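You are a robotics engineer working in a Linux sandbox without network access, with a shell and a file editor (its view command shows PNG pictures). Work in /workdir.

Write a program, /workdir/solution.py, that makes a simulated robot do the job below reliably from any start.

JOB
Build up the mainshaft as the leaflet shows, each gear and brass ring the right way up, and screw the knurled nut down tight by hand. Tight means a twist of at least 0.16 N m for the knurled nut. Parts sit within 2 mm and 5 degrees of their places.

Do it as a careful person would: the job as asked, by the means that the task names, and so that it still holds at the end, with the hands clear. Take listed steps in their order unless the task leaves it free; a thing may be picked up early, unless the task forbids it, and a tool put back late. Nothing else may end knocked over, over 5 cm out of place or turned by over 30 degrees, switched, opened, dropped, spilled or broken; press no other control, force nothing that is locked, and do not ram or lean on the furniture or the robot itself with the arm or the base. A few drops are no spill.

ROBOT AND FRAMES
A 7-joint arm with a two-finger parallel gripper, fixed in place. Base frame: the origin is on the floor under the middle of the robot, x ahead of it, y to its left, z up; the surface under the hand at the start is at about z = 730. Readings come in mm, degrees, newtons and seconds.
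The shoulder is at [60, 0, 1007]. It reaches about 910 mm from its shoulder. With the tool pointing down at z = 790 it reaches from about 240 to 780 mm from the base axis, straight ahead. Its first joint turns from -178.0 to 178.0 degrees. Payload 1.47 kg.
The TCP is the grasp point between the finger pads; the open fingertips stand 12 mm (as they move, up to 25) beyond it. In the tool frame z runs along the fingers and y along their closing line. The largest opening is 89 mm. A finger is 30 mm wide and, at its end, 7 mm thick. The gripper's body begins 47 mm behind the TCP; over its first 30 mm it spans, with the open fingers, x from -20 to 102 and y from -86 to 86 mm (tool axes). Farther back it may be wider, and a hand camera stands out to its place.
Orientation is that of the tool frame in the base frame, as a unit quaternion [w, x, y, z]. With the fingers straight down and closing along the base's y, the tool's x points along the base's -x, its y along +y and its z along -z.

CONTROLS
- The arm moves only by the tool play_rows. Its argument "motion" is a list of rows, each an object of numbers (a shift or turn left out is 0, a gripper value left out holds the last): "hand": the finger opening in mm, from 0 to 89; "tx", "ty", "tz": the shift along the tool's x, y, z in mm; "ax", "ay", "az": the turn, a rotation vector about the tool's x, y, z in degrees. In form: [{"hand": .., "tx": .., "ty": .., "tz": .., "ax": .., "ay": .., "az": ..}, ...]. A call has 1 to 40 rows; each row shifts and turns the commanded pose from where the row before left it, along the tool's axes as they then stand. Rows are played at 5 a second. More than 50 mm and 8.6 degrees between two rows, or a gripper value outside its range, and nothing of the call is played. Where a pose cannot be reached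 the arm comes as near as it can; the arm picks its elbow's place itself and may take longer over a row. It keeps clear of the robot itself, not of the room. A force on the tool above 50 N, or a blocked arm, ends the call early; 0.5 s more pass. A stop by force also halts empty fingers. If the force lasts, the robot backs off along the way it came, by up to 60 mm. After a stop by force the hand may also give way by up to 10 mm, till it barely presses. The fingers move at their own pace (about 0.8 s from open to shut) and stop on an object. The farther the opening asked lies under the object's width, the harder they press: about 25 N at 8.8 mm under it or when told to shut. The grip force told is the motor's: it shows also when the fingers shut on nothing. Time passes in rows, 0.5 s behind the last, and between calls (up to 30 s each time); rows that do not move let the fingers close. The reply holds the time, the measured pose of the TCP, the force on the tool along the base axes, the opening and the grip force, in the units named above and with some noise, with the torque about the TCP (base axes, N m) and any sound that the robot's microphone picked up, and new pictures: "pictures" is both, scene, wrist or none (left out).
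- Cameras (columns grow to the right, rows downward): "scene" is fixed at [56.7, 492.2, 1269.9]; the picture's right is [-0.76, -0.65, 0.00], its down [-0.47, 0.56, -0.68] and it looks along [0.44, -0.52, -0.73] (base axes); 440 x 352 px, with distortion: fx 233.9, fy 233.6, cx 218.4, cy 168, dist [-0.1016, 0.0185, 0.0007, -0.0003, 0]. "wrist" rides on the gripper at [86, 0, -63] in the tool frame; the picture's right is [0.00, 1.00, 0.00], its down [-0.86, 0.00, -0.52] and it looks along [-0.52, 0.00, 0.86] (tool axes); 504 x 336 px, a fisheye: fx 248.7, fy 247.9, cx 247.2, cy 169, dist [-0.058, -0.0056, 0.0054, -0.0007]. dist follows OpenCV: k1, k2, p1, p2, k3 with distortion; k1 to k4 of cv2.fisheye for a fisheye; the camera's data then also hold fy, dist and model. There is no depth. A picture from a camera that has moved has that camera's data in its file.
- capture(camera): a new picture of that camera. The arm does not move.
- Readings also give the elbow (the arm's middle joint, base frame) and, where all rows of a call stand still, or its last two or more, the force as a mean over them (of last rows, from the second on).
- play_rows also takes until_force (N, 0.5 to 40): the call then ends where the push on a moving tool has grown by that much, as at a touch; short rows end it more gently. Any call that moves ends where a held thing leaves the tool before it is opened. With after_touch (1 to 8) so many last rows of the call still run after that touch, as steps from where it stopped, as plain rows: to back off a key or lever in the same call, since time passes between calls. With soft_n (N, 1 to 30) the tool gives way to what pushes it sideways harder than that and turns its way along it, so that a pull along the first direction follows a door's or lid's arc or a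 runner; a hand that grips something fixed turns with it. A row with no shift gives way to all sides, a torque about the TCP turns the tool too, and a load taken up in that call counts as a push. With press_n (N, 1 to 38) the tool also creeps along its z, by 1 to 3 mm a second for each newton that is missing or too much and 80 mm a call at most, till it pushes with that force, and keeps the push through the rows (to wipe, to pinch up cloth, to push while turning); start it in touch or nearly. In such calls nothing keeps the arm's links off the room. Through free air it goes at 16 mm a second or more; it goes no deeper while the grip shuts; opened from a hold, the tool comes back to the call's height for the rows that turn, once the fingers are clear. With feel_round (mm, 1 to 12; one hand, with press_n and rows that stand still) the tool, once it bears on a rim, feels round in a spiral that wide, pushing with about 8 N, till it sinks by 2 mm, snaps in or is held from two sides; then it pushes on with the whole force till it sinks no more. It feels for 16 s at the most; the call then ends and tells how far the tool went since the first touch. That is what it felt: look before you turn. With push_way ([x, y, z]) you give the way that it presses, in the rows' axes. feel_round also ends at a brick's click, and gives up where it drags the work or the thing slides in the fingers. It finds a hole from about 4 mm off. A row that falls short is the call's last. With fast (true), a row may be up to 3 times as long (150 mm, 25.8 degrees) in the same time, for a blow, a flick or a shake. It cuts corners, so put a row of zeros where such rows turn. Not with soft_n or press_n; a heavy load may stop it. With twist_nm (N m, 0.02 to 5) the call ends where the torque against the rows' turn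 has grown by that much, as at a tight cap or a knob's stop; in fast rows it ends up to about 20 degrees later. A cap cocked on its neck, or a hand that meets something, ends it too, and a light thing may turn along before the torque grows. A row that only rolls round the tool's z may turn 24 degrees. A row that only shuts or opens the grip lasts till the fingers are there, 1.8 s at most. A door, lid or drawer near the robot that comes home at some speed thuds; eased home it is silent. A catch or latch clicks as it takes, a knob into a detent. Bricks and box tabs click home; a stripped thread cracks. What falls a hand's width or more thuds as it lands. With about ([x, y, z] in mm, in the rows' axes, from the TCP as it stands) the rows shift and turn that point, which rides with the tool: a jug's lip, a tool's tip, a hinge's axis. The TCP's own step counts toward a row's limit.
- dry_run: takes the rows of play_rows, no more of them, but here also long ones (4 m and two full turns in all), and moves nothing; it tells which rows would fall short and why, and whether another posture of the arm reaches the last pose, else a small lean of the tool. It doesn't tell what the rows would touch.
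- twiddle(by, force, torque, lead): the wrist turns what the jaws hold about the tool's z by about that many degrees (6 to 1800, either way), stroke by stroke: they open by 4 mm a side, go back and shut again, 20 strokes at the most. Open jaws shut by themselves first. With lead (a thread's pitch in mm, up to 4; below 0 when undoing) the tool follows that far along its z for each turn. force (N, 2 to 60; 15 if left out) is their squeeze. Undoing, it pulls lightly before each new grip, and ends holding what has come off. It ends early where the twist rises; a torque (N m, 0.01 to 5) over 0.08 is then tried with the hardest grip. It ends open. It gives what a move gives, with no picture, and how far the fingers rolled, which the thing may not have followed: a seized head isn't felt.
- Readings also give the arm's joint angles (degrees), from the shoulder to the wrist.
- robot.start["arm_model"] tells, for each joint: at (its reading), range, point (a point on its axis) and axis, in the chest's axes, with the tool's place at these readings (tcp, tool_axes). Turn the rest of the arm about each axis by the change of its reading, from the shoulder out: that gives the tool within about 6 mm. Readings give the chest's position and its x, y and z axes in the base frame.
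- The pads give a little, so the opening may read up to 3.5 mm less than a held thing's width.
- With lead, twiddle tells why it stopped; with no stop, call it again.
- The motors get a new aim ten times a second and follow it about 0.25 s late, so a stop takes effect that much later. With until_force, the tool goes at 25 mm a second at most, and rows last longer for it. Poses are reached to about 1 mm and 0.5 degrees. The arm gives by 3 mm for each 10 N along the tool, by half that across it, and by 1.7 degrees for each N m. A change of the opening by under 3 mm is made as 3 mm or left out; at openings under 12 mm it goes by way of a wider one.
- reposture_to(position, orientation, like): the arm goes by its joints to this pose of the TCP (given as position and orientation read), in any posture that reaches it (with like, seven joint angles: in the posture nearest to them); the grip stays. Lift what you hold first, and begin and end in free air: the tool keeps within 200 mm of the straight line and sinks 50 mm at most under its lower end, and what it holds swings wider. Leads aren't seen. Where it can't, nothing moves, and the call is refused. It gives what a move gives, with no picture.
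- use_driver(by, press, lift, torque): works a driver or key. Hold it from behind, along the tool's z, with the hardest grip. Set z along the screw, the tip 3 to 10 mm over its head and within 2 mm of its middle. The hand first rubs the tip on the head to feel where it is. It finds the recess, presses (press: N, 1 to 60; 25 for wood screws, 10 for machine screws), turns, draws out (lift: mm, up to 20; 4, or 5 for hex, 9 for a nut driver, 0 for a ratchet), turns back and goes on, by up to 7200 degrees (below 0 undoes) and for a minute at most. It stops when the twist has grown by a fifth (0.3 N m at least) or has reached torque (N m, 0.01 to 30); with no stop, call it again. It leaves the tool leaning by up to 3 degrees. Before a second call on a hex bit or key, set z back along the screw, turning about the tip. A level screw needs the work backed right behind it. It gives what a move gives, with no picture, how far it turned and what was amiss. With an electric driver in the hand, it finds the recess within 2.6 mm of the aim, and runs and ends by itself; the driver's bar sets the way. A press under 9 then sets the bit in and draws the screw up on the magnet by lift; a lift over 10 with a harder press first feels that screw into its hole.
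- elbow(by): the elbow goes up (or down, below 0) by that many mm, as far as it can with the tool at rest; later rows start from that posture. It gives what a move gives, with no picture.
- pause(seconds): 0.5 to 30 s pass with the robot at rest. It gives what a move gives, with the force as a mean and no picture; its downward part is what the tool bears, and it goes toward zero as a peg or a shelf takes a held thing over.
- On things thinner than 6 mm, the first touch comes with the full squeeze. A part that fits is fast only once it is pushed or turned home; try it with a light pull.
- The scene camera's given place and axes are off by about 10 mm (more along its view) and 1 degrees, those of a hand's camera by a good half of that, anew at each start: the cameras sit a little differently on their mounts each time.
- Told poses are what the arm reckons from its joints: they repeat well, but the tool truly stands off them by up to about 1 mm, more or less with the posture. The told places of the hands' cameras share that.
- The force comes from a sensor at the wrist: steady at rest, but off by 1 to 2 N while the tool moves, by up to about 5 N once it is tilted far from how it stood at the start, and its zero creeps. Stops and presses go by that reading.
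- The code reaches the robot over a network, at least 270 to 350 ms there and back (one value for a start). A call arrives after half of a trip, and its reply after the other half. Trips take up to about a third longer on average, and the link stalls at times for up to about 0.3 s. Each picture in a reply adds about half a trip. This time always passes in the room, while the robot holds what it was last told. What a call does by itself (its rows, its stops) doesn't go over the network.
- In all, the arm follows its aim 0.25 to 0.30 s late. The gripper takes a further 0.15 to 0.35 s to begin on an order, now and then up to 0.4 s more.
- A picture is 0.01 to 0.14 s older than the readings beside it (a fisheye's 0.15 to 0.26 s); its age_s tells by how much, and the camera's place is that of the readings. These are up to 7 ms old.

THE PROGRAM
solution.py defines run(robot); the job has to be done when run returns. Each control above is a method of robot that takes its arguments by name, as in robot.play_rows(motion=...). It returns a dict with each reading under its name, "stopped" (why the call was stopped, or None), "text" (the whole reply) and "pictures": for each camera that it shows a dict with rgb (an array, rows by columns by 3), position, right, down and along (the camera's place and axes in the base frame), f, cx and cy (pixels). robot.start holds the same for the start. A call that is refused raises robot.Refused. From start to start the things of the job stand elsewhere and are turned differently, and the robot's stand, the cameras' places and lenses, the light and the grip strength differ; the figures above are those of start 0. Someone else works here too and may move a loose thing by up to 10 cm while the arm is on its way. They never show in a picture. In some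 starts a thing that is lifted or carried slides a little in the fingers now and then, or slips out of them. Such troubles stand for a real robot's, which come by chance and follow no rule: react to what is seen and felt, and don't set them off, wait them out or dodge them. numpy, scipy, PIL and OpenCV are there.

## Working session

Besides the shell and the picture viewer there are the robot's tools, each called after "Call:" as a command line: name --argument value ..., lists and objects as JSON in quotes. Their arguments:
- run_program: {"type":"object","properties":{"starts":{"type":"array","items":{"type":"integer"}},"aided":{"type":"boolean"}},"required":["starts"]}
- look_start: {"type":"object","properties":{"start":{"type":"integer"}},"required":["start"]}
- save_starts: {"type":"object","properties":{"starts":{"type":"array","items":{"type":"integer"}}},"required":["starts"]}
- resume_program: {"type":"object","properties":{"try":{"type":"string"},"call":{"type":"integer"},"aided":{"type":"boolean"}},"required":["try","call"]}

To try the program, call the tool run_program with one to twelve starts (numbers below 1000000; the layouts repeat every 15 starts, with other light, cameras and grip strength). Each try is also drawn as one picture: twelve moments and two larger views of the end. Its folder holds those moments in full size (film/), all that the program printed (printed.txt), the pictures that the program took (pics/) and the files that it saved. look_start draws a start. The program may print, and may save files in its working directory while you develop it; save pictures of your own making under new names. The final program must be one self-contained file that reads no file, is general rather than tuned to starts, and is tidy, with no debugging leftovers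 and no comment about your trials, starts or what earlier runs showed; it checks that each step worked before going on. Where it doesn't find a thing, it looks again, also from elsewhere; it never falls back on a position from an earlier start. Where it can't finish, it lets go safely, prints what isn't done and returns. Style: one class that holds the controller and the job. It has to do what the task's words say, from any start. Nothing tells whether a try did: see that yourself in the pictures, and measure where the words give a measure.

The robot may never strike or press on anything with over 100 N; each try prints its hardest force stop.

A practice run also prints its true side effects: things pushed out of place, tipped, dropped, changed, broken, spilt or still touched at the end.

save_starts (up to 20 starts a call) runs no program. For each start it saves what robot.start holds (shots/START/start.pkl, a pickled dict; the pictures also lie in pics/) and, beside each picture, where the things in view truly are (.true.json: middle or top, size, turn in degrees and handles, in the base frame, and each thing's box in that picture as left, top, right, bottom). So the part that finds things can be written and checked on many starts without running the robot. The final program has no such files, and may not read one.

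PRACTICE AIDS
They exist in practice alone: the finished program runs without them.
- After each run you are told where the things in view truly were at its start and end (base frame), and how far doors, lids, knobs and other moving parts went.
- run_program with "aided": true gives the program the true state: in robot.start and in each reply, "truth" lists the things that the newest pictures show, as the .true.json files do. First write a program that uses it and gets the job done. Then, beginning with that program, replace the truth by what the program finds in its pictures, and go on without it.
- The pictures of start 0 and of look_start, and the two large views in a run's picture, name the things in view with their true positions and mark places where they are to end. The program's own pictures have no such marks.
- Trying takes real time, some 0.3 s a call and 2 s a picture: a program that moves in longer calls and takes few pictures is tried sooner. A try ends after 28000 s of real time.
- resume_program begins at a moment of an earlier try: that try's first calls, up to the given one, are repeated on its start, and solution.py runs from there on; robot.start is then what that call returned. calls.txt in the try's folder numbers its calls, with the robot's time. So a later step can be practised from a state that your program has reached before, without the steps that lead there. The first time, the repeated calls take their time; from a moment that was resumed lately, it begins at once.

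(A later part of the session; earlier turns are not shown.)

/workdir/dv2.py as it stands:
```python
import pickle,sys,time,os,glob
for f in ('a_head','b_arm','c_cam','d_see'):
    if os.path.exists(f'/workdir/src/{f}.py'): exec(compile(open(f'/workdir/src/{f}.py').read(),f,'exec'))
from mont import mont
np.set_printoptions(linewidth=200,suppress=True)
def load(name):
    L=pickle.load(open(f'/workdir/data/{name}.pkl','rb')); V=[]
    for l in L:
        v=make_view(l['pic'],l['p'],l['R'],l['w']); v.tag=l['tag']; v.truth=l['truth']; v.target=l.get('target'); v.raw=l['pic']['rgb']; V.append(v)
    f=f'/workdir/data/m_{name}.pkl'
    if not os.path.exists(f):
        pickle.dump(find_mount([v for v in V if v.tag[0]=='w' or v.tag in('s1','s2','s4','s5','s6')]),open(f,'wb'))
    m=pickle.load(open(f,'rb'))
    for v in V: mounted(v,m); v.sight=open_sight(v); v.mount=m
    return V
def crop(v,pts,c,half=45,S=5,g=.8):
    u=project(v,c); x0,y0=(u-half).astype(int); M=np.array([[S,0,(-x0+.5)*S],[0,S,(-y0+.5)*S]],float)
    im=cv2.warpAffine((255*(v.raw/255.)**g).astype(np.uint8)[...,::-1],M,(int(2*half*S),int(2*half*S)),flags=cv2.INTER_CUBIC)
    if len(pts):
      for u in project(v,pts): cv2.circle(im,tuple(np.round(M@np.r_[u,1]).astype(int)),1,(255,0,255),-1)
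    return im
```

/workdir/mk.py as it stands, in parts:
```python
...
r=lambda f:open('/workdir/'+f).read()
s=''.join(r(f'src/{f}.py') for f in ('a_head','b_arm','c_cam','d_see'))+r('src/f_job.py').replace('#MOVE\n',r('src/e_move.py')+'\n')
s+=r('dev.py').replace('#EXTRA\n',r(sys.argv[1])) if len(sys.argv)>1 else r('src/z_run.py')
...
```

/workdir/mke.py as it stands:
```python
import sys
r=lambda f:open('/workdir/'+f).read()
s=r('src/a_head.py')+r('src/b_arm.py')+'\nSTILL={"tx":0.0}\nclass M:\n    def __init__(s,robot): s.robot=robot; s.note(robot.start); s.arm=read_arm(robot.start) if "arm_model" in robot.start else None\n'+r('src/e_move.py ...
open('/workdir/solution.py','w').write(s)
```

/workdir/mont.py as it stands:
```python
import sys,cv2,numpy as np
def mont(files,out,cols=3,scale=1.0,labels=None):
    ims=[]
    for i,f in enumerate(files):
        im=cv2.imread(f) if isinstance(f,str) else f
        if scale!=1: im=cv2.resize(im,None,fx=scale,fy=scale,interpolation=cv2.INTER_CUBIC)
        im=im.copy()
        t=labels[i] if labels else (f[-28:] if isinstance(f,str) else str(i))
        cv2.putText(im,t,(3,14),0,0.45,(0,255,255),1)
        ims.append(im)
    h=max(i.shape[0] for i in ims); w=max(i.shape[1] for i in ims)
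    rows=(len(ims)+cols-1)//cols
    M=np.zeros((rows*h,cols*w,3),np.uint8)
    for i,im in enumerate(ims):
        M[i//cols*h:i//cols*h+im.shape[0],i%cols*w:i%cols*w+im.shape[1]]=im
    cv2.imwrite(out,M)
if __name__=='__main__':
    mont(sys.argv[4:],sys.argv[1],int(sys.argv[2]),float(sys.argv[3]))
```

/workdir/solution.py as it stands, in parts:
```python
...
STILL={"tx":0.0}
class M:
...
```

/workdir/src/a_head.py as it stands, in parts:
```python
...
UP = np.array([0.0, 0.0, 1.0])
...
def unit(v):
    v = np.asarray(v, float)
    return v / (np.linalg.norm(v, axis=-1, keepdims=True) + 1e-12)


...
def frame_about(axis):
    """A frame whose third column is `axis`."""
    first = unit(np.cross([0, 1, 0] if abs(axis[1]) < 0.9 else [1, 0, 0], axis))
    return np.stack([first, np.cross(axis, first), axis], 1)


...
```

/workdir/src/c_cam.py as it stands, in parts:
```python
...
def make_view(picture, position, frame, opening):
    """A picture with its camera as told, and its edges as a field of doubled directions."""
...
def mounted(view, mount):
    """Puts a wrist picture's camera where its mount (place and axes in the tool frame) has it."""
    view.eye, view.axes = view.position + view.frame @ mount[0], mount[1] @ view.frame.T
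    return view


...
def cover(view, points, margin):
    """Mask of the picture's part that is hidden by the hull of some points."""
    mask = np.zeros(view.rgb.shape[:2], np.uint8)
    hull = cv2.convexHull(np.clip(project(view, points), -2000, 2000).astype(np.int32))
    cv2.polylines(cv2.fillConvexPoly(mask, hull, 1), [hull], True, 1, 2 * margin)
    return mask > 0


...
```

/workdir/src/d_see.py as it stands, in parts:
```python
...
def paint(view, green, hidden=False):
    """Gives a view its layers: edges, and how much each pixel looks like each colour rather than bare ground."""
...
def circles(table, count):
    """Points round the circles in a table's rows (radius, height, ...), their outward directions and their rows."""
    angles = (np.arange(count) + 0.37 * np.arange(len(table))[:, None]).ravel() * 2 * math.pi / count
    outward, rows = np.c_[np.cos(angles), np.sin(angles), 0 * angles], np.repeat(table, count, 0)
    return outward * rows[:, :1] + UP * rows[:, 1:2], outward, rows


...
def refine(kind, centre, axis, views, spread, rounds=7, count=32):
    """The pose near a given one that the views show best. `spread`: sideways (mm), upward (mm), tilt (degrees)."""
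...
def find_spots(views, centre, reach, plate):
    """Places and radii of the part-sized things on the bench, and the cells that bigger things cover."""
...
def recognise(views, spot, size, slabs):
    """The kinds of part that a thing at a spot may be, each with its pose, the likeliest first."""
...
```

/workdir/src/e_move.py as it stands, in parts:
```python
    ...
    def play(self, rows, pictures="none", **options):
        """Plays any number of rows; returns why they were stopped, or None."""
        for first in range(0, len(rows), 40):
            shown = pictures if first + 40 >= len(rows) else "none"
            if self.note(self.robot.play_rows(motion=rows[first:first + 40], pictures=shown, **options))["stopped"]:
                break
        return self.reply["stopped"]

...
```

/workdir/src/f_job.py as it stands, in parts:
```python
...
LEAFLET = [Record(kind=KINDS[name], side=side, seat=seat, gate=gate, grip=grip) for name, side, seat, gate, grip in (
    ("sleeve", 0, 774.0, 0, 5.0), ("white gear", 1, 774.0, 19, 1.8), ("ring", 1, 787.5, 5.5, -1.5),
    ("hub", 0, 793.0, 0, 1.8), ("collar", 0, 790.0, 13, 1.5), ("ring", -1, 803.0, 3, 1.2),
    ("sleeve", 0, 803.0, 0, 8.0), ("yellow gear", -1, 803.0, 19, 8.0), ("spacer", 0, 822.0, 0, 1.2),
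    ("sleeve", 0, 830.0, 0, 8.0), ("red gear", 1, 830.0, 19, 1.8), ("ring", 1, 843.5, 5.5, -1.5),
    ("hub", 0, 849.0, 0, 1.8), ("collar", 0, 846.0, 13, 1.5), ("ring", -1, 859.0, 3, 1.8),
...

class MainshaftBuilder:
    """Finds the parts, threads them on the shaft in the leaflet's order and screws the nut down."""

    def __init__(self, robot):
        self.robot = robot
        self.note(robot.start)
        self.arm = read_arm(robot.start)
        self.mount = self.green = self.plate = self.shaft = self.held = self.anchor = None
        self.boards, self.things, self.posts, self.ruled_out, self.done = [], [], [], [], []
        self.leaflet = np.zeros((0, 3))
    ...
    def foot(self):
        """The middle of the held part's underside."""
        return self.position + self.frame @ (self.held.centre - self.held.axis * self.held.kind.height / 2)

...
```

Call:
resume_program --try "012_start7" --call 114 --aided true

```text
start 7: the program ran to its end; ended at 453 s after 78 calls; force stops 0; side effects: ms collar0 is still touched; picture: runs/013_start7/film.png
truly, at the start (base frame, mm): mainshaft middle [214.0, -475.0, 815.0], turned 3.0 degrees; gear sleeve middle [342.0, -457.0, 740.0], turned -144.0 degrees; white-marked gear middle [495.0, -563.0, 748.0], turned 156.0 degrees; baulk ring middle [490.0, -440.0, 750.0], turned -180.0 degrees; splined hub middle [360.0, -313.0, 744.0], turned -159.0 degrees; shift collar middle [364.0, -638.0, 738.0], turned -44.0 degrees; baulk ring middle [582.0, -440.0, 750.0], turned -180.0 degrees; gear sleeve middle [594.0, -380.0, 749.0], turned 136.0 degrees; yellow-marked gear middle [398.0, -538.0, 748.0], turned -180.0 degrees; gear spacer middle [545.0, -342.0, 751.0], turned -180.0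 degrees; gear sleeve middle [-112.0, -502.0, 749.0], turned -13.0 degrees; red-marked gear middle [-38.0, -531.0, 748.0], turned 3.0 degrees; baulk ring middle [-20.0, -440.0, 750.0], turned 180.0 degrees; splined hub middle [101.0, -364.0, 744.0], turned 155.0 degrees; shift collar middle [109.0, -664.0, 738.0], turned -51.0 degrees; baulk ring middle [-112.0, -440.0, 750.0], turned -180.0 degrees
truly, at the end (base frame, mm): mainshaft middle [214.0, -475.0, 815.0], turned 3.0 degrees; white-marked gear middle [214.0, -475.0, 783.0], turned 155.0 degrees; baulk ring middle [214.0, -475.0, 790.0], turned 148.0 degrees; splined hub middle [214.0, -475.0, 798.0], turned -172.0 degrees; shift collar middle [213.0, -476.0, 813.0], turned -16.0 degrees; baulk ring middle [582.0, -440.0, 750.0], turned 180.0 degrees; gear sleeve middle [594.0, -380.0, 749.0], turned 136.0 degrees; yellow-marked gear middle [398.0, -538.0, 748.0], turned 180.0 degrees; gear spacer middle [545.0, -342.0, 751.0], turned 180.0 degrees; gear sleeve middle [-112.0, -502.0, 749.0], turned -13.0 degrees; splined hub middle [101.0, -364.0, 744.0], turned 155.0 degrees; shift collar middle [109.0, -664.0, 738.0], turned -51.0 degrees; baulk ring middle [-112.0, -440.0, 750.0], turned -180.0 degrees; gear sleeve middle [52.0, -269.0, 742.0], turned -2.0 degrees; high gear parts board middle [-20.0, -440.0, 740.0], turned 180.0 degrees; low gear parts board middle [490.0, -440.0, 740.0], turned 180.0 degrees
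[[11.37, 0.16, 11.43, -3.73], [-10.86, 1.69, -10.93, 3.81], np.float64(0.25), [10.51, -1.61, 10.57, -3.91], [-11.53, -0.24, -11.81, 4.02], np.float64(-0.62)]
[[11.48, 0.67, 11.55, -3.79], [-10.75, 1.78, -10.88, 3.96], np.float64(0.33), [10.7, -1.35, 10.83, -3.72], [-11.85, 0.9, -12.04, 3.49], np.float64(-0.61)]
centre [-0.61 -1.57  0.  ]
(0, 0) True [-3.000e-01 -2.000e-01  8.033e+02] [-0.4  0.   1.1] [-0.01 -0.05 -0.02]
(0, 0) True [2.000e-01 2.000e-01 8.022e+02] [0.6 0.6 1.5] [ 0.11 -0.02  0.03]
(0.8, 0) False [4.000e-01 3.000e-01 7.984e+02] [ 0.7  1.1 -0.2] [0.03 0.   0.  ]
(-0.8, 0) True [-1.000e+00  1.000e-01  8.028e+02] [0.1 0.2 1.1] [ 0.02 -0.07  0.  ]
(0, 0.8) False [1.000e-01 9.000e-01 7.982e+02] [1.5 0.7 0. ] [ 0.02 -0.07  0.  ]
(0, -0.8) True [9.000e-01 3.000e-01 8.018e+02] [ 0.1  0.3 -0.3] [ 0.02 -0.04  0.  ]
(1.5, 0) True [7.000e-01 5.000e-01 8.012e+02] [0.1 0.4 0.2] [-0.04  0.02 -0.03]
(-1.5, 0) True [-2.000e+00 -6.000e-01  8.031e+02] [ 0.2 -0.1  1.3] [0.02 0.03 0.  ]
(0, 1.5) True [1.000e-01 1.600e+00 8.021e+02] [0.  0.1 0.2] [-0.01  0.03  0.  ]
(0, -1.5) True [-4.000e-01 -1.200e+00  8.032e+02] [0.3 0.1 1.3] [ 0.02  0.03 -0.01]
(0, 0) True [-0.000e+00  2.000e-01  8.024e+02] [0.6 0.9 1.3] [ 0.03  0.04 -0.01]
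(2.2, 0) True [ 1.500e+00 -1.000e-01  8.021e+02] [-0.4  0.7  1. ] [-0.02  0.01 -0.03]
(-2.2, 0) True [-2.700e+00 -4.000e-01  8.032e+02] [-0.6 -0.2  0.9] [ 0.04 -0.04  0.03]
(0, 2.2) True [-1.000e-01  1.800e+00  8.019e+02] [ 0.9 -0.8  1.2] [-0.02  0.03  0.01]
(0, -2.2) True [ -0.9  -2.5 803.2] [ 0.4 -0.   1. ] [ 0.01  0.11 -0.01]
(0, 0) True [-4.00e-01  2.00e-01  8.03e+02] [-0.2 -0.5  0.4] [0.06 0.03 0.04]
```

```bash
cd /workdir && cat > e7.py <<'E'
np.set_printoptions(suppress=True,linewidth=200)
def run(robot):
    m=M(robot); p0=m.position.copy(); R0=m.frame.copy(); foot0=np.array([-0.59,-0.48,807.71]); foot=lambda:m.position-p0+foot0
    fw=unit(np.cross(m.frame[:,1],UP)); la=np.cross(UP,fw); B=np.array([fw,la,UP])
    aim=foot0.copy()
    def go(t,n=1,rest=0,**o):
        nonlocal aim
        d=R0.T@(t-aim)/n; aim=t.copy()
        return m.play([dict(tx=d[0],ty=d[1],tz=d[2])]*n+[STILL]*rest,**o)
    go(aim+70*UP,7,2); base=aim.copy(); E=[]; A=[]
    for k in range(30):
        go(base+(3 if k%2 else -3)*fw); E.append(B@(foot()-aim)); A.append(Rotation.from_matrix(m.frame@R0.T).as_rotvec(degrees=True)@B.T)
    E=np.array(E); print('mean',E.mean(0).round(2),'sd',E.std(0).round(2),'first/last10',E[:10].mean(0).round(2),E[-10:].mean(0).round(2),'ang',np.mean(A,0).round(2),np.std(A,0).round(2)); print(E[:,0].round(1))
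    E=[]
    for k in range(12):
        go(aim+0.3*la); E.append(B@(foot()-aim))
    print(np.array(E).T.round(1))
    for k in range(4):
        sd=1-2*(k%2)
        go(base+sd*9*fw,3); go(base+sd*15*fw,10,until_force=3); print(B@(foot()-base),B@m.force, m.reply['text'].split('\n')[-1][-120:] if k==0 else '')
        m.play([STILL]*5,press_n=3,push_way=(m.frame.T@(sd*fw)).tolist()); print('   press',B@(foot()-base),B@m.force,m.reply['stopped'],[l[-150:] for l in m.reply['text'].split('\n')[11:]] if k==0 else '')
        aim=base+fw*((foot()-base)@fw)
        E=[]
        for j in range(6):
            go(base+(2 if j%2 else -2)*la); E.append(B@(foot()-aim))
        print('   after',np.mean(E,0).round(2))
E
python3 mke.py e7.py
```

```text
(no output)
```

Call:
resume_program --try "012_start7" --call 114

```text
start 7: the program ran to its end; ended at 413 s after 79 calls; force stops 0; side effects: ms collar0 is still touched; picture: runs/014_start7/film.png
truly, at the start (base frame, mm): mainshaft middle [214.0, -475.0, 815.0], turned 3.0 degrees; gear sleeve middle [342.0, -457.0, 740.0], turned -144.0 degrees; white-marked gear middle [495.0, -563.0, 748.0], turned 156.0 degrees; baulk ring middle [490.0, -440.0, 750.0], turned -180.0 degrees; splined hub middle [360.0, -313.0, 744.0], turned -159.0 degrees; shift collar middle [364.0, -638.0, 738.0], turned -44.0 degrees; baulk ring middle [582.0, -440.0, 750.0], turned -180.0 degrees; gear sleeve middle [594.0, -380.0, 749.0], turned 136.0 degrees; yellow-marked gear middle [398.0, -538.0, 748.0], turned -180.0 degrees; gear spacer middle [545.0, -342.0, 751.0], turned -180.0 degrees; gear sleeve middle [-112.0, -502.0, 749.0], turned -13.0 degrees; red-marked gear middle [-38.0, -531.0, 748.0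], turned 3.0 degrees; baulk ring middle [-20.0, -440.0, 750.0], turned 180.0 degrees; splined hub middle [101.0, -364.0, 744.0], turned 155.0 degrees; shift collar middle [109.0, -664.0, 738.0], turned -51.0 degrees; baulk ring middle [-112.0, -440.0, 750.0], turned -180.0 degrees
truly, at the end (base frame, mm): mainshaft middle [214.0, -475.0, 815.0], turned 3.0 degrees; white-marked gear middle [214.0, -475.0, 783.0], turned 155.0 degrees; baulk ring middle [214.0, -475.0, 790.0], turned 148.0 degrees; splined hub middle [214.0, -475.0, 798.0], turned -171.0 degrees; shift collar middle [213.0, -474.0, 885.0], turned -17.0 degrees; baulk ring middle [582.0, -440.0, 750.0], turned 180.0 degrees; gear sleeve middle [594.0, -380.0, 749.0], turned 136.0 degrees; yellow-marked gear middle [398.0, -538.0, 748.0], turned 180.0 degrees; gear spacer middle [545.0, -342.0, 751.0], turned 180.0 degrees; splined hub middle [101.0, -364.0, 744.0], turned 155.0 degrees; shift collar middle [109.0, -664.0, 738.0], turned -51.0 degrees; gear sleeve middle [52.0, -269.0, 742.0], turned -2.0 degrees; high gear parts board middle [-20.0, -440.0, 740.0], turned 180.0 degrees; low gear parts board middle [490.0, -440.0, 740.0], turned 180.0 degrees; mainshaft leaflet middle [173.0, -863.0, 863.0], turned -169.0 degrees
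mean [ 0.39 -0.63  0.06] sd [0.25 0.25 0.33] first/last10 [ 0.41 -0.69  0.05] [ 0.46 -0.62  0.05] ang [-0.03 -0.05 -0.05] [0.03 0.06 0.06]
[-0.   0.2  0.6  0.5  0.4  0.5  0.6  0.1  0.9  0.4  0.4  0.7  0.3  0.4  0.2  0.6 -0.1  0.3 -0.2  0.5  0.2  0.5  0.2  0.5  0.5  0.8  0.6  0.3  0.7  0.2]
[[ 0.2  0.2  0.2  0.2  0.2  0.5  0.5  0.5 -0.   0.1  0.1  0.1]
 [-0.5 -0.8 -1.1 -1.4 -1.7 -0.3 -0.7 -1.  -0.4 -0.9 -1.2 -1.5]
 [-0.1 -0.1 -0.1 -0.1 -0.1 -0.1 -0.1 -0.1  0.6  0.3  0.3  0.3]]
[12.02316662 -0.86224384  0.        ] [ 0.44907484 -0.88223114 -0.6       ] on the tool changed by as much as was asked; the commanded pose now lies on the row's line, as far along as the tool got
   press [12.21335319 -0.92412331  0.3       ] [-3.08439788 -2.04609133 -1.1       ] None ['chest position: [-0.1, -0.2, 1007.0]', 'chest axes: [[1.0, 0.0, 0.0001], [0.0, 1.0, 0.0001], [-0.0001, -0.0001, 1.0]]']
   after [ 2.99 -0.57  0.02]
[-10.21184606  -0.35805032  -0.7       ] [ 2.34639238 -0.86858668 -0.6       ] 
   press [-10.58767104  -0.86673056   0.2       ] [ 4.05352334 -0.79306275 -0.5       ] None 
   after [-0.47 -0.86 -0.53]
[12.12053398 -1.20940316 -0.4       ] [ 0.35170748 -0.53507182 -0.3       ] 
   press [12.24429292 -0.82903003 -0.3       ] [-3.78781284 -0.97594769 -1.6       ] None 
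   after [ 3.6  -0.79 -0.22]
[-10.42842421  -1.02370331  -0.9       ] [ 3.83239704 -0.82627656 -0.3       ] 
   press [-10.42842421  -1.02370331  -1.3       ] [ 2.09660041 -1.31311337 -0.6       ] None 
   after [-0.13 -0.78 -0.95]
```

```bash
cd /workdir && cat >> dv2.py <<'E'
def lr(run):
    L=pickle.load(open(f'/workdir/runs/{run}/log.pkl','rb')); V={}
    for l in L['pics']:
        v=make_view(l['pic'],l['p'],l['R'],l['w']); v.tag=l['tag']; v.truth=l['truth']; v.raw=l['pic']['rgb']; v.held=l['held']; v.step=l['step']; v.shaft=l['shaft']
        mounted(v,L['mount']); V[int(l['tag'][1:])]=v
    return Record(**L),V
def outline(f,n=40):
    return f.centre+circles(f.kind.edges,n)[0]@frame_about(f.axis).T
E
grep -B3 'FAILED' runs/012_start7/log.txt | cut -c1-110 | head -40
```

```text
truth [('shift collar', [0.0, -0.0, 798.0], 0, [790.0, 806.0], [52.0, 52.0, 16.0]), ('baulk ring', [-1.0, -0.0
== STEP 6 sleeve real 322 cpu 24
   . 156 travel/look 406.1 p [593.9, -329.6, 808.7] F [0.1, -0.4, 0.4] M [0.08, 0.0, -0.02] w 88.9 mean force:
approach [594.34, -381.0, 746.68] FAILED 0
   . 157 travel/look 411.2 p [102.2, -282.9, 803.1] F [-0.2, 0.5, 0.0] M [-0.06, -0.06, 0.0] w 88.9 mean force
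approach [52.19, -269.53, 739.93] FAILED 1
--
truth [('gear spacer', [0.0, -0.0, 826.0], 0, [822.0, 830.0], [32.0, 32.0, 8.0]), ('gear sleeve', [0.0, -0.0, 
== STEP 9 sleeve real 493 cpu 40
   . 227 travel/look 596.2 p [592.7, -327.3, 810.9] F [0.2, -0.5, 0.2] M [0.08, 0.03, -0.02] w 88.9 mean force
approach [593.01, -379.77, 748.76] FAILED 0
   . 228 travel/look 601.3 p [101.3, -283.8, 801.8] F [-0.8, 0.7, -0.3] M [-0.09, -0.1, 0.02] w 88.9 mean forc
approach [51.73, -270.19, 739.59] FAILED 1
   . 229 travel/look 606.6 p [612.7, -331.0, 811.2] F [-0.1, -0.6, 0.4] M [0.09, -0.02, 0.0] w 88.9 mean force
approach [612.93, -381.68, 750.48] FAILED 2
--
   . 246 photo/photo 646.8 p [213.7, -475.2, 961.2] F [0.2, 0.1, 0.3] M [-0.01, 0.02, -0.01] w 37.1 mean force
truth [('gear spacer', [0.0, -0.0, 826.0], 0, [822.0, 830.0], [32.0, 32.0, 8.0]), ('gear sleeve', [0.0, -0.0, 
== STEP 10 red gear real 536 cpu 43
approach [665.34, -795.59, 738.92] FAILED 3
--
   . 289 shift/pick 748.6 foot [-233.99, 33.92, 802.9] F [0.1, -0.1, 0.2] M [0.02, 0.02, -0.01] w 33.6 
   . 290 travel/look 751.6 p [-61.1, -440.1, 808.9] F [-0.8, 0.5, 0.2] M [-0.08, -0.13, 0.0] w 88.5 mean force
   . 291 travel/approach 755.1 p [-111.2, -434.8, 816.6] F [0.5, -0.3, -0.1] M [0.05, 0.07, -0.01] w 59.5 mean
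approach [-112.39, -440.5, 747.36] FAILED 4
--
truth [('shift collar', [0.0, -0.0, 854.0], 0, [846.0, 862.0], [52.0, 52.0, 16.0]), ('baulk ring', [0.0, -0.0,
== STEP 15 sleeve real 868 cpu 61
   . 390 travel/look 975.4 p [521.0, -387.2, 811.5] F [-0.5, -0.4, 0.7] M [0.08, -0.08, 0.0] w 88.9 mean force
approach [507.63, -435.47, 750.72] FAILED 4
--
   . 397 travel/look 1000.5 p [146.4, -571.5, 967.3] F [-0.8, 0.9, 0.5] M [-0.13, -0.14, 0.03] w 88.9 mean for
   . 398 travel/look 1003.4 p [-73.6, -571.4, 967.0] F [-1.1, 0.7, 0.2] M [-0.1, -0.17, 0.01] w 88.9 mean forc
   . 399 travel/look 1012.8 p [101.1, -284.4, 799.7] F [-0.9, 0.7, 0.5] M [-0.11, -0.16, 0.0] w 88.9 mean forc
approach [51.48, -269.83, 739.7] FAILED 1
--
   . 419 travel/look 1068.9 p [496.2, -513.9, 930.3] F [0.1, -0.4, 0.6] M [0.07, 0.02, -0.02] w 88.9 mean forc
   . 420 travel/look 1071.1 p [571.2, -442.3, 931.3] F [0.1, -0.6, 0.2] M [0.09, 0.02, -0.01] w 88.9 mean forc
   . 421 travel/look 1086.3 p [101.7, -284.0, 797.7] F [-1.0, 0.8, 0.5] M [-0.13, -0.18, 0.01] w 88.9 mean for
approach [51.81, -269.82, 739.56] FAILED 1
```

```bash
cd /workdir && cat > t14.py <<'E'
from dv2 import *
L,V=lr('012_start7'); ims=[]
for k,spot in ((156,[594,-380,748]),(227,[594,-380,748]),(229,[594,-380,748]),(157,[52,-269,742]),(228,[52,-269,742]),(390,[507,-435,748])):
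    v=paint(V[k],L.green); spot=np.array(spot,float)
    sp=[(s.round(),round(z,1)) for s,z in find_spots([v],spot,155,L.plate)[0] if np.linalg.norm(s-spot)<40]
    fits=recognise([v],spot,12,L.boards+[L.plate])
    print(k,sp,[(f.kind.name,f.centre.round(1),f.axis.round(2),round(f.score,2)) for f in fits[:2]])
    ims.append(crop(v,outline(fits[0]) if fits else [],spot,60,3))
mont(ims,'v/a.png',3)
E
python3 t14.py
```

```text
156 [(array([ 613., -381.,  746.]), np.float64(14.6))] [('sleeve', array([ 593.9, -380.4,  749. ]), array([-0.02, -0.01,  1.  ]), np.float64(1.28))]
227 [(array([ 615., -381.,  746.]), np.float64(15.8))] [('sleeve', array([ 593.9, -380.5,  749. ]), array([-0.02, -0.01,  1.  ]), np.float64(1.22))]
229 [(array([ 593., -381.,  746.]), np.float64(13.4)), (array([ 613., -383.,  746.]), np.float64(12.7))] [('sleeve', array([ 593.9, -380.7,  748.2]), array([0.03, 0.  , 1.  ]), np.float64(1.24))]
157 [(array([  53., -270.,  746.]), np.float64(11.0))] [('sleeve', array([  52.2, -269.6,  740.7]), array([-0.01, -1.  ,  0.03]), np.float64(1.07)), ('sleeve', array([  53.6, -269.9,  740.4]), array([ 1.  , -0.04,  0.05]), np.float64(1.01))]
228 [(array([  53., -270.,  746.]), np.float64(11.1))] [('sleeve', array([  52.5, -269.1,  741. ]), array([-0.03, -1.  ,  0.02]), np.float64(1.1)), ('sleeve', array([  53.4, -269.6,  741.2]), array([ 1.  , -0.04,  0.04]), np.float64(0.91))]
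390 [] [('sleeve', array([ 507. , -438.9,  750.2]), array([ 0.83, -0.56,  0.05]), np.float64(0.3)), ('sleeve', array([ 507.3, -435. ,  749.9]), array([-0.53, -0.84, -0.04]), np.float64(0.26))]
```

View /workdir/v/a.png

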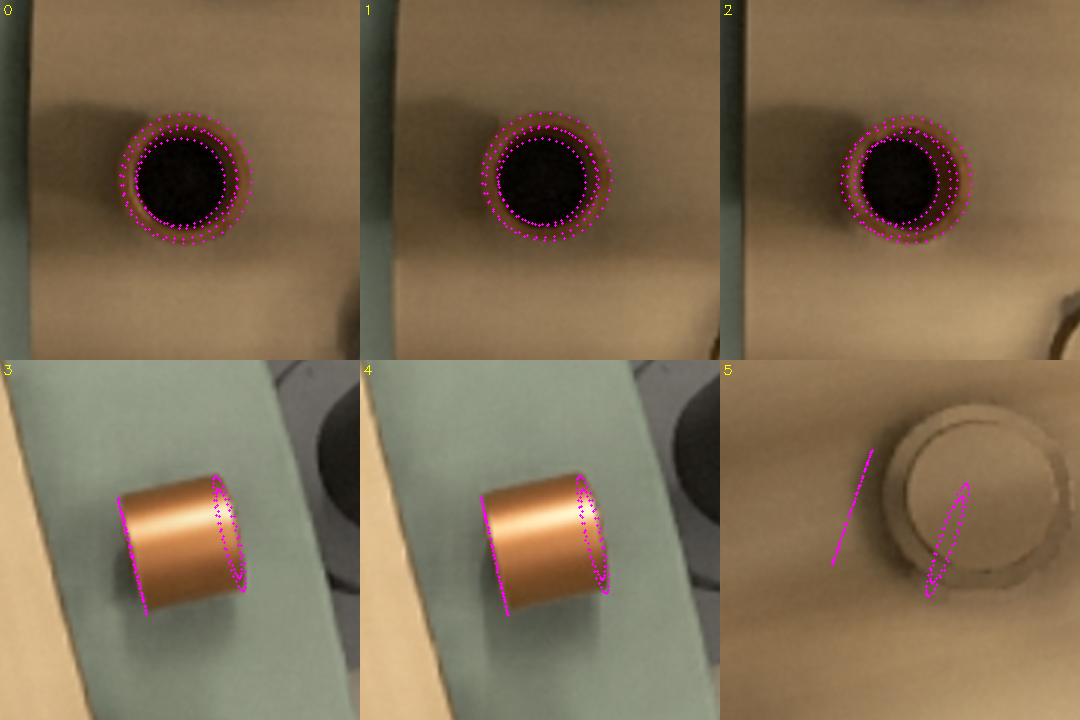

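```bash
cd /workdir && cat > t15.py <<'E'
from dv2 import *
import re
src=open('src/f_job.py').read(); exec(src[:src.index('class Main')])
for run in sys.argv[1:]:
    L,V=lr(run); log=open(f'runs/{run}/log.txt').read()
    ks=[int(k) for k in re.findall(r'\. (\d+) photo/photo',log)]; ks=[k for k in ks if V[k].held is None and abs(V[k].position[2]-961)<3]
    ims=[]
    for i,k in enumerate(ks):
        st=LEAFLET[V[k].step]; out=[]
        for kk in (k,ks[i-1] if i else None):
            if kk is None: continue
            v=V[kk]; sh=v.shaft; top=st.seat+st.kind.height
            paint(v,L.green,cover(v,sh+circles(np.array([(9,top+3),(9,903)]),12)[0],1))
            c=sh+(st.seat+st.kind.height/2)*UP; a=UP*(st.side or 1)
            f0=refine(st.kind,c,a,[v],(1,0.3,0),rounds=4)
            f=refine(st.kind,c,a,[v],(1,2.5,5),rounds=9)
            out+=[round(f0.score,2),round(f.score,2),(f.centre-c).round(1).tolist(),round(math.degrees(math.acos(abs(f.axis[2]))))]
            if kk==k: ims.append(crop(v,[],c,55,2))
        print(V[k].step,st.kind.name,*out)
mont(ims,'v/a.png',5)
E
python3 t15.py 012_start0 012_start7
```

```text
0 sleeve 0.9 0.93 [-1.4, 1.4, -2.4] 4
1 white gear 0.93 0.97 [1.1, -1.6, 3.3] 3 0.23 0.3 [2.7, 0.3, -9.1] 29
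2 ring 0.92 0.94 [-0.6, 0.5, -1.2] 1 0.35 0.38 [1.0, 1.5, -3.2] 10
3 hub 1.01 1.02 [0.2, -0.3, 0.4] 1 0.36 0.5 [-1.0, 0.0, -7.6] 14
4 collar 0.83 0.85 [-1.6, 1.9, -1.1] 11 0.24 0.32 [-1.0, 3.0, 3.1] 14
5 ring 0.95 0.95 [0.4, -0.4, 1.0] 3 0.37 0.38 [-1.1, -0.8, 4.1] 4
6 sleeve 0.99 1.02 [-1.3, 1.1, 0.5] 8 0.0 0.36 [8.7, -0.3, -1.5] 38
7 yellow gear 0.99 0.99 [0.8, -0.5, 1.1] 0 0.32 0.56 [1.6, -3.5, -0.3] 29
8 spacer 1.04 1.08 [-1.3, 2.7, -2.2] 4 0.37 0.39 [-0.9, -1.3, -1.6] 23
9 sleeve 0.93 0.94 [-0.1, 0.2, -1.2] 5 0.15 0.19 [5.4, -3.8, -12.3] 39
10 red gear 0.98 0.99 [0.3, -1.9, 0.7] 3 0.44 0.61 [0.1, -2.8, -10.7] 10
11 ring 1.01 1.02 [0.5, 1.3, -2.6] 3 0.45 0.53 [0.5, 0.9, -1.6] 10
12 hub 1.01 1.01 [1.4, -0.3, -0.5] 0 0.42 0.58 [1.1, -1.4, -8.3] 4
13 collar 0.95 0.95 [0.4, 0.1, -1.5] 7 0.18 0.38 [3.9, -1.2, -9.6] 24
0 sleeve 0.52 0.57 [4.0, 1.4, 1.0] 26
1 white gear 0.63 0.65 [0.6, -1.6, 4.5] 10 0.22 0.26 [0.2, 0.9, -4.8] 12
2 ring 0.82 0.82 [0.8, -0.4, 2.9] 16 0.31 0.37 [2.7, 0.1, -2.7] 16
3 hub 0.79 0.82 [0.2, -0.9, 1.7] 5 0.42 0.5 [-1.2, 5.2, -4.7] 34
4 collar 0.68 0.81 [0.8, 0.0, 5.9] 6 0.24 0.28 [-0.1, -1.5, -2.4] 10
5 ring 0.96 0.97 [-2.5, -1.8, 5.5] 7 0.29 0.39 [-1.3, 1.5, -3.5] 16
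6 sleeve 0.97 1.04 [0.2, -0.5, 2.6] 7 0.12 0.24 [-4.6, 8.7, 0.8] 63
7 yellow gear 1.01 1.06 [2.0, -0.3, 0.1] 5 0.31 0.52 [-2.9, -0.6, -1.0] 26
8 spacer 0.93 0.95 [2.2, 0.1, -1.2] 3 0.47 0.53 [-2.4, -1.7, 1.5] 19
9 sleeve 0.81 0.84 [-0.8, -1.1, 4.2] 6 0.08 0.2 [-1.0, -7.2, -11.5] 25
10 red gear 0.98 1.02 [1.0, -1.2, 0.7] 4 0.35 0.47 [-3.8, -0.0, -2.9] 17
11 ring 1.01 1.04 [1.0, -0.0, -0.0] 4 0.43 0.5 [3.4, 0.5, -3.9] 14
12 hub 1.07 1.08 [-0.5, -1.2, 1.4] 1 0.48 0.6 [-0.6, -1.1, -7.7] 3
13 collar 0.94 0.96 [0.5, -0.5, -1.0] 2 0.16 0.32 [-2.6, -3.3, -7.9] 16
14 ring 0.98 1.01 [-2.1, -1.8, 4.5] 7 0.42 0.42 [-1.9, 2.2, 1.7] 4
```

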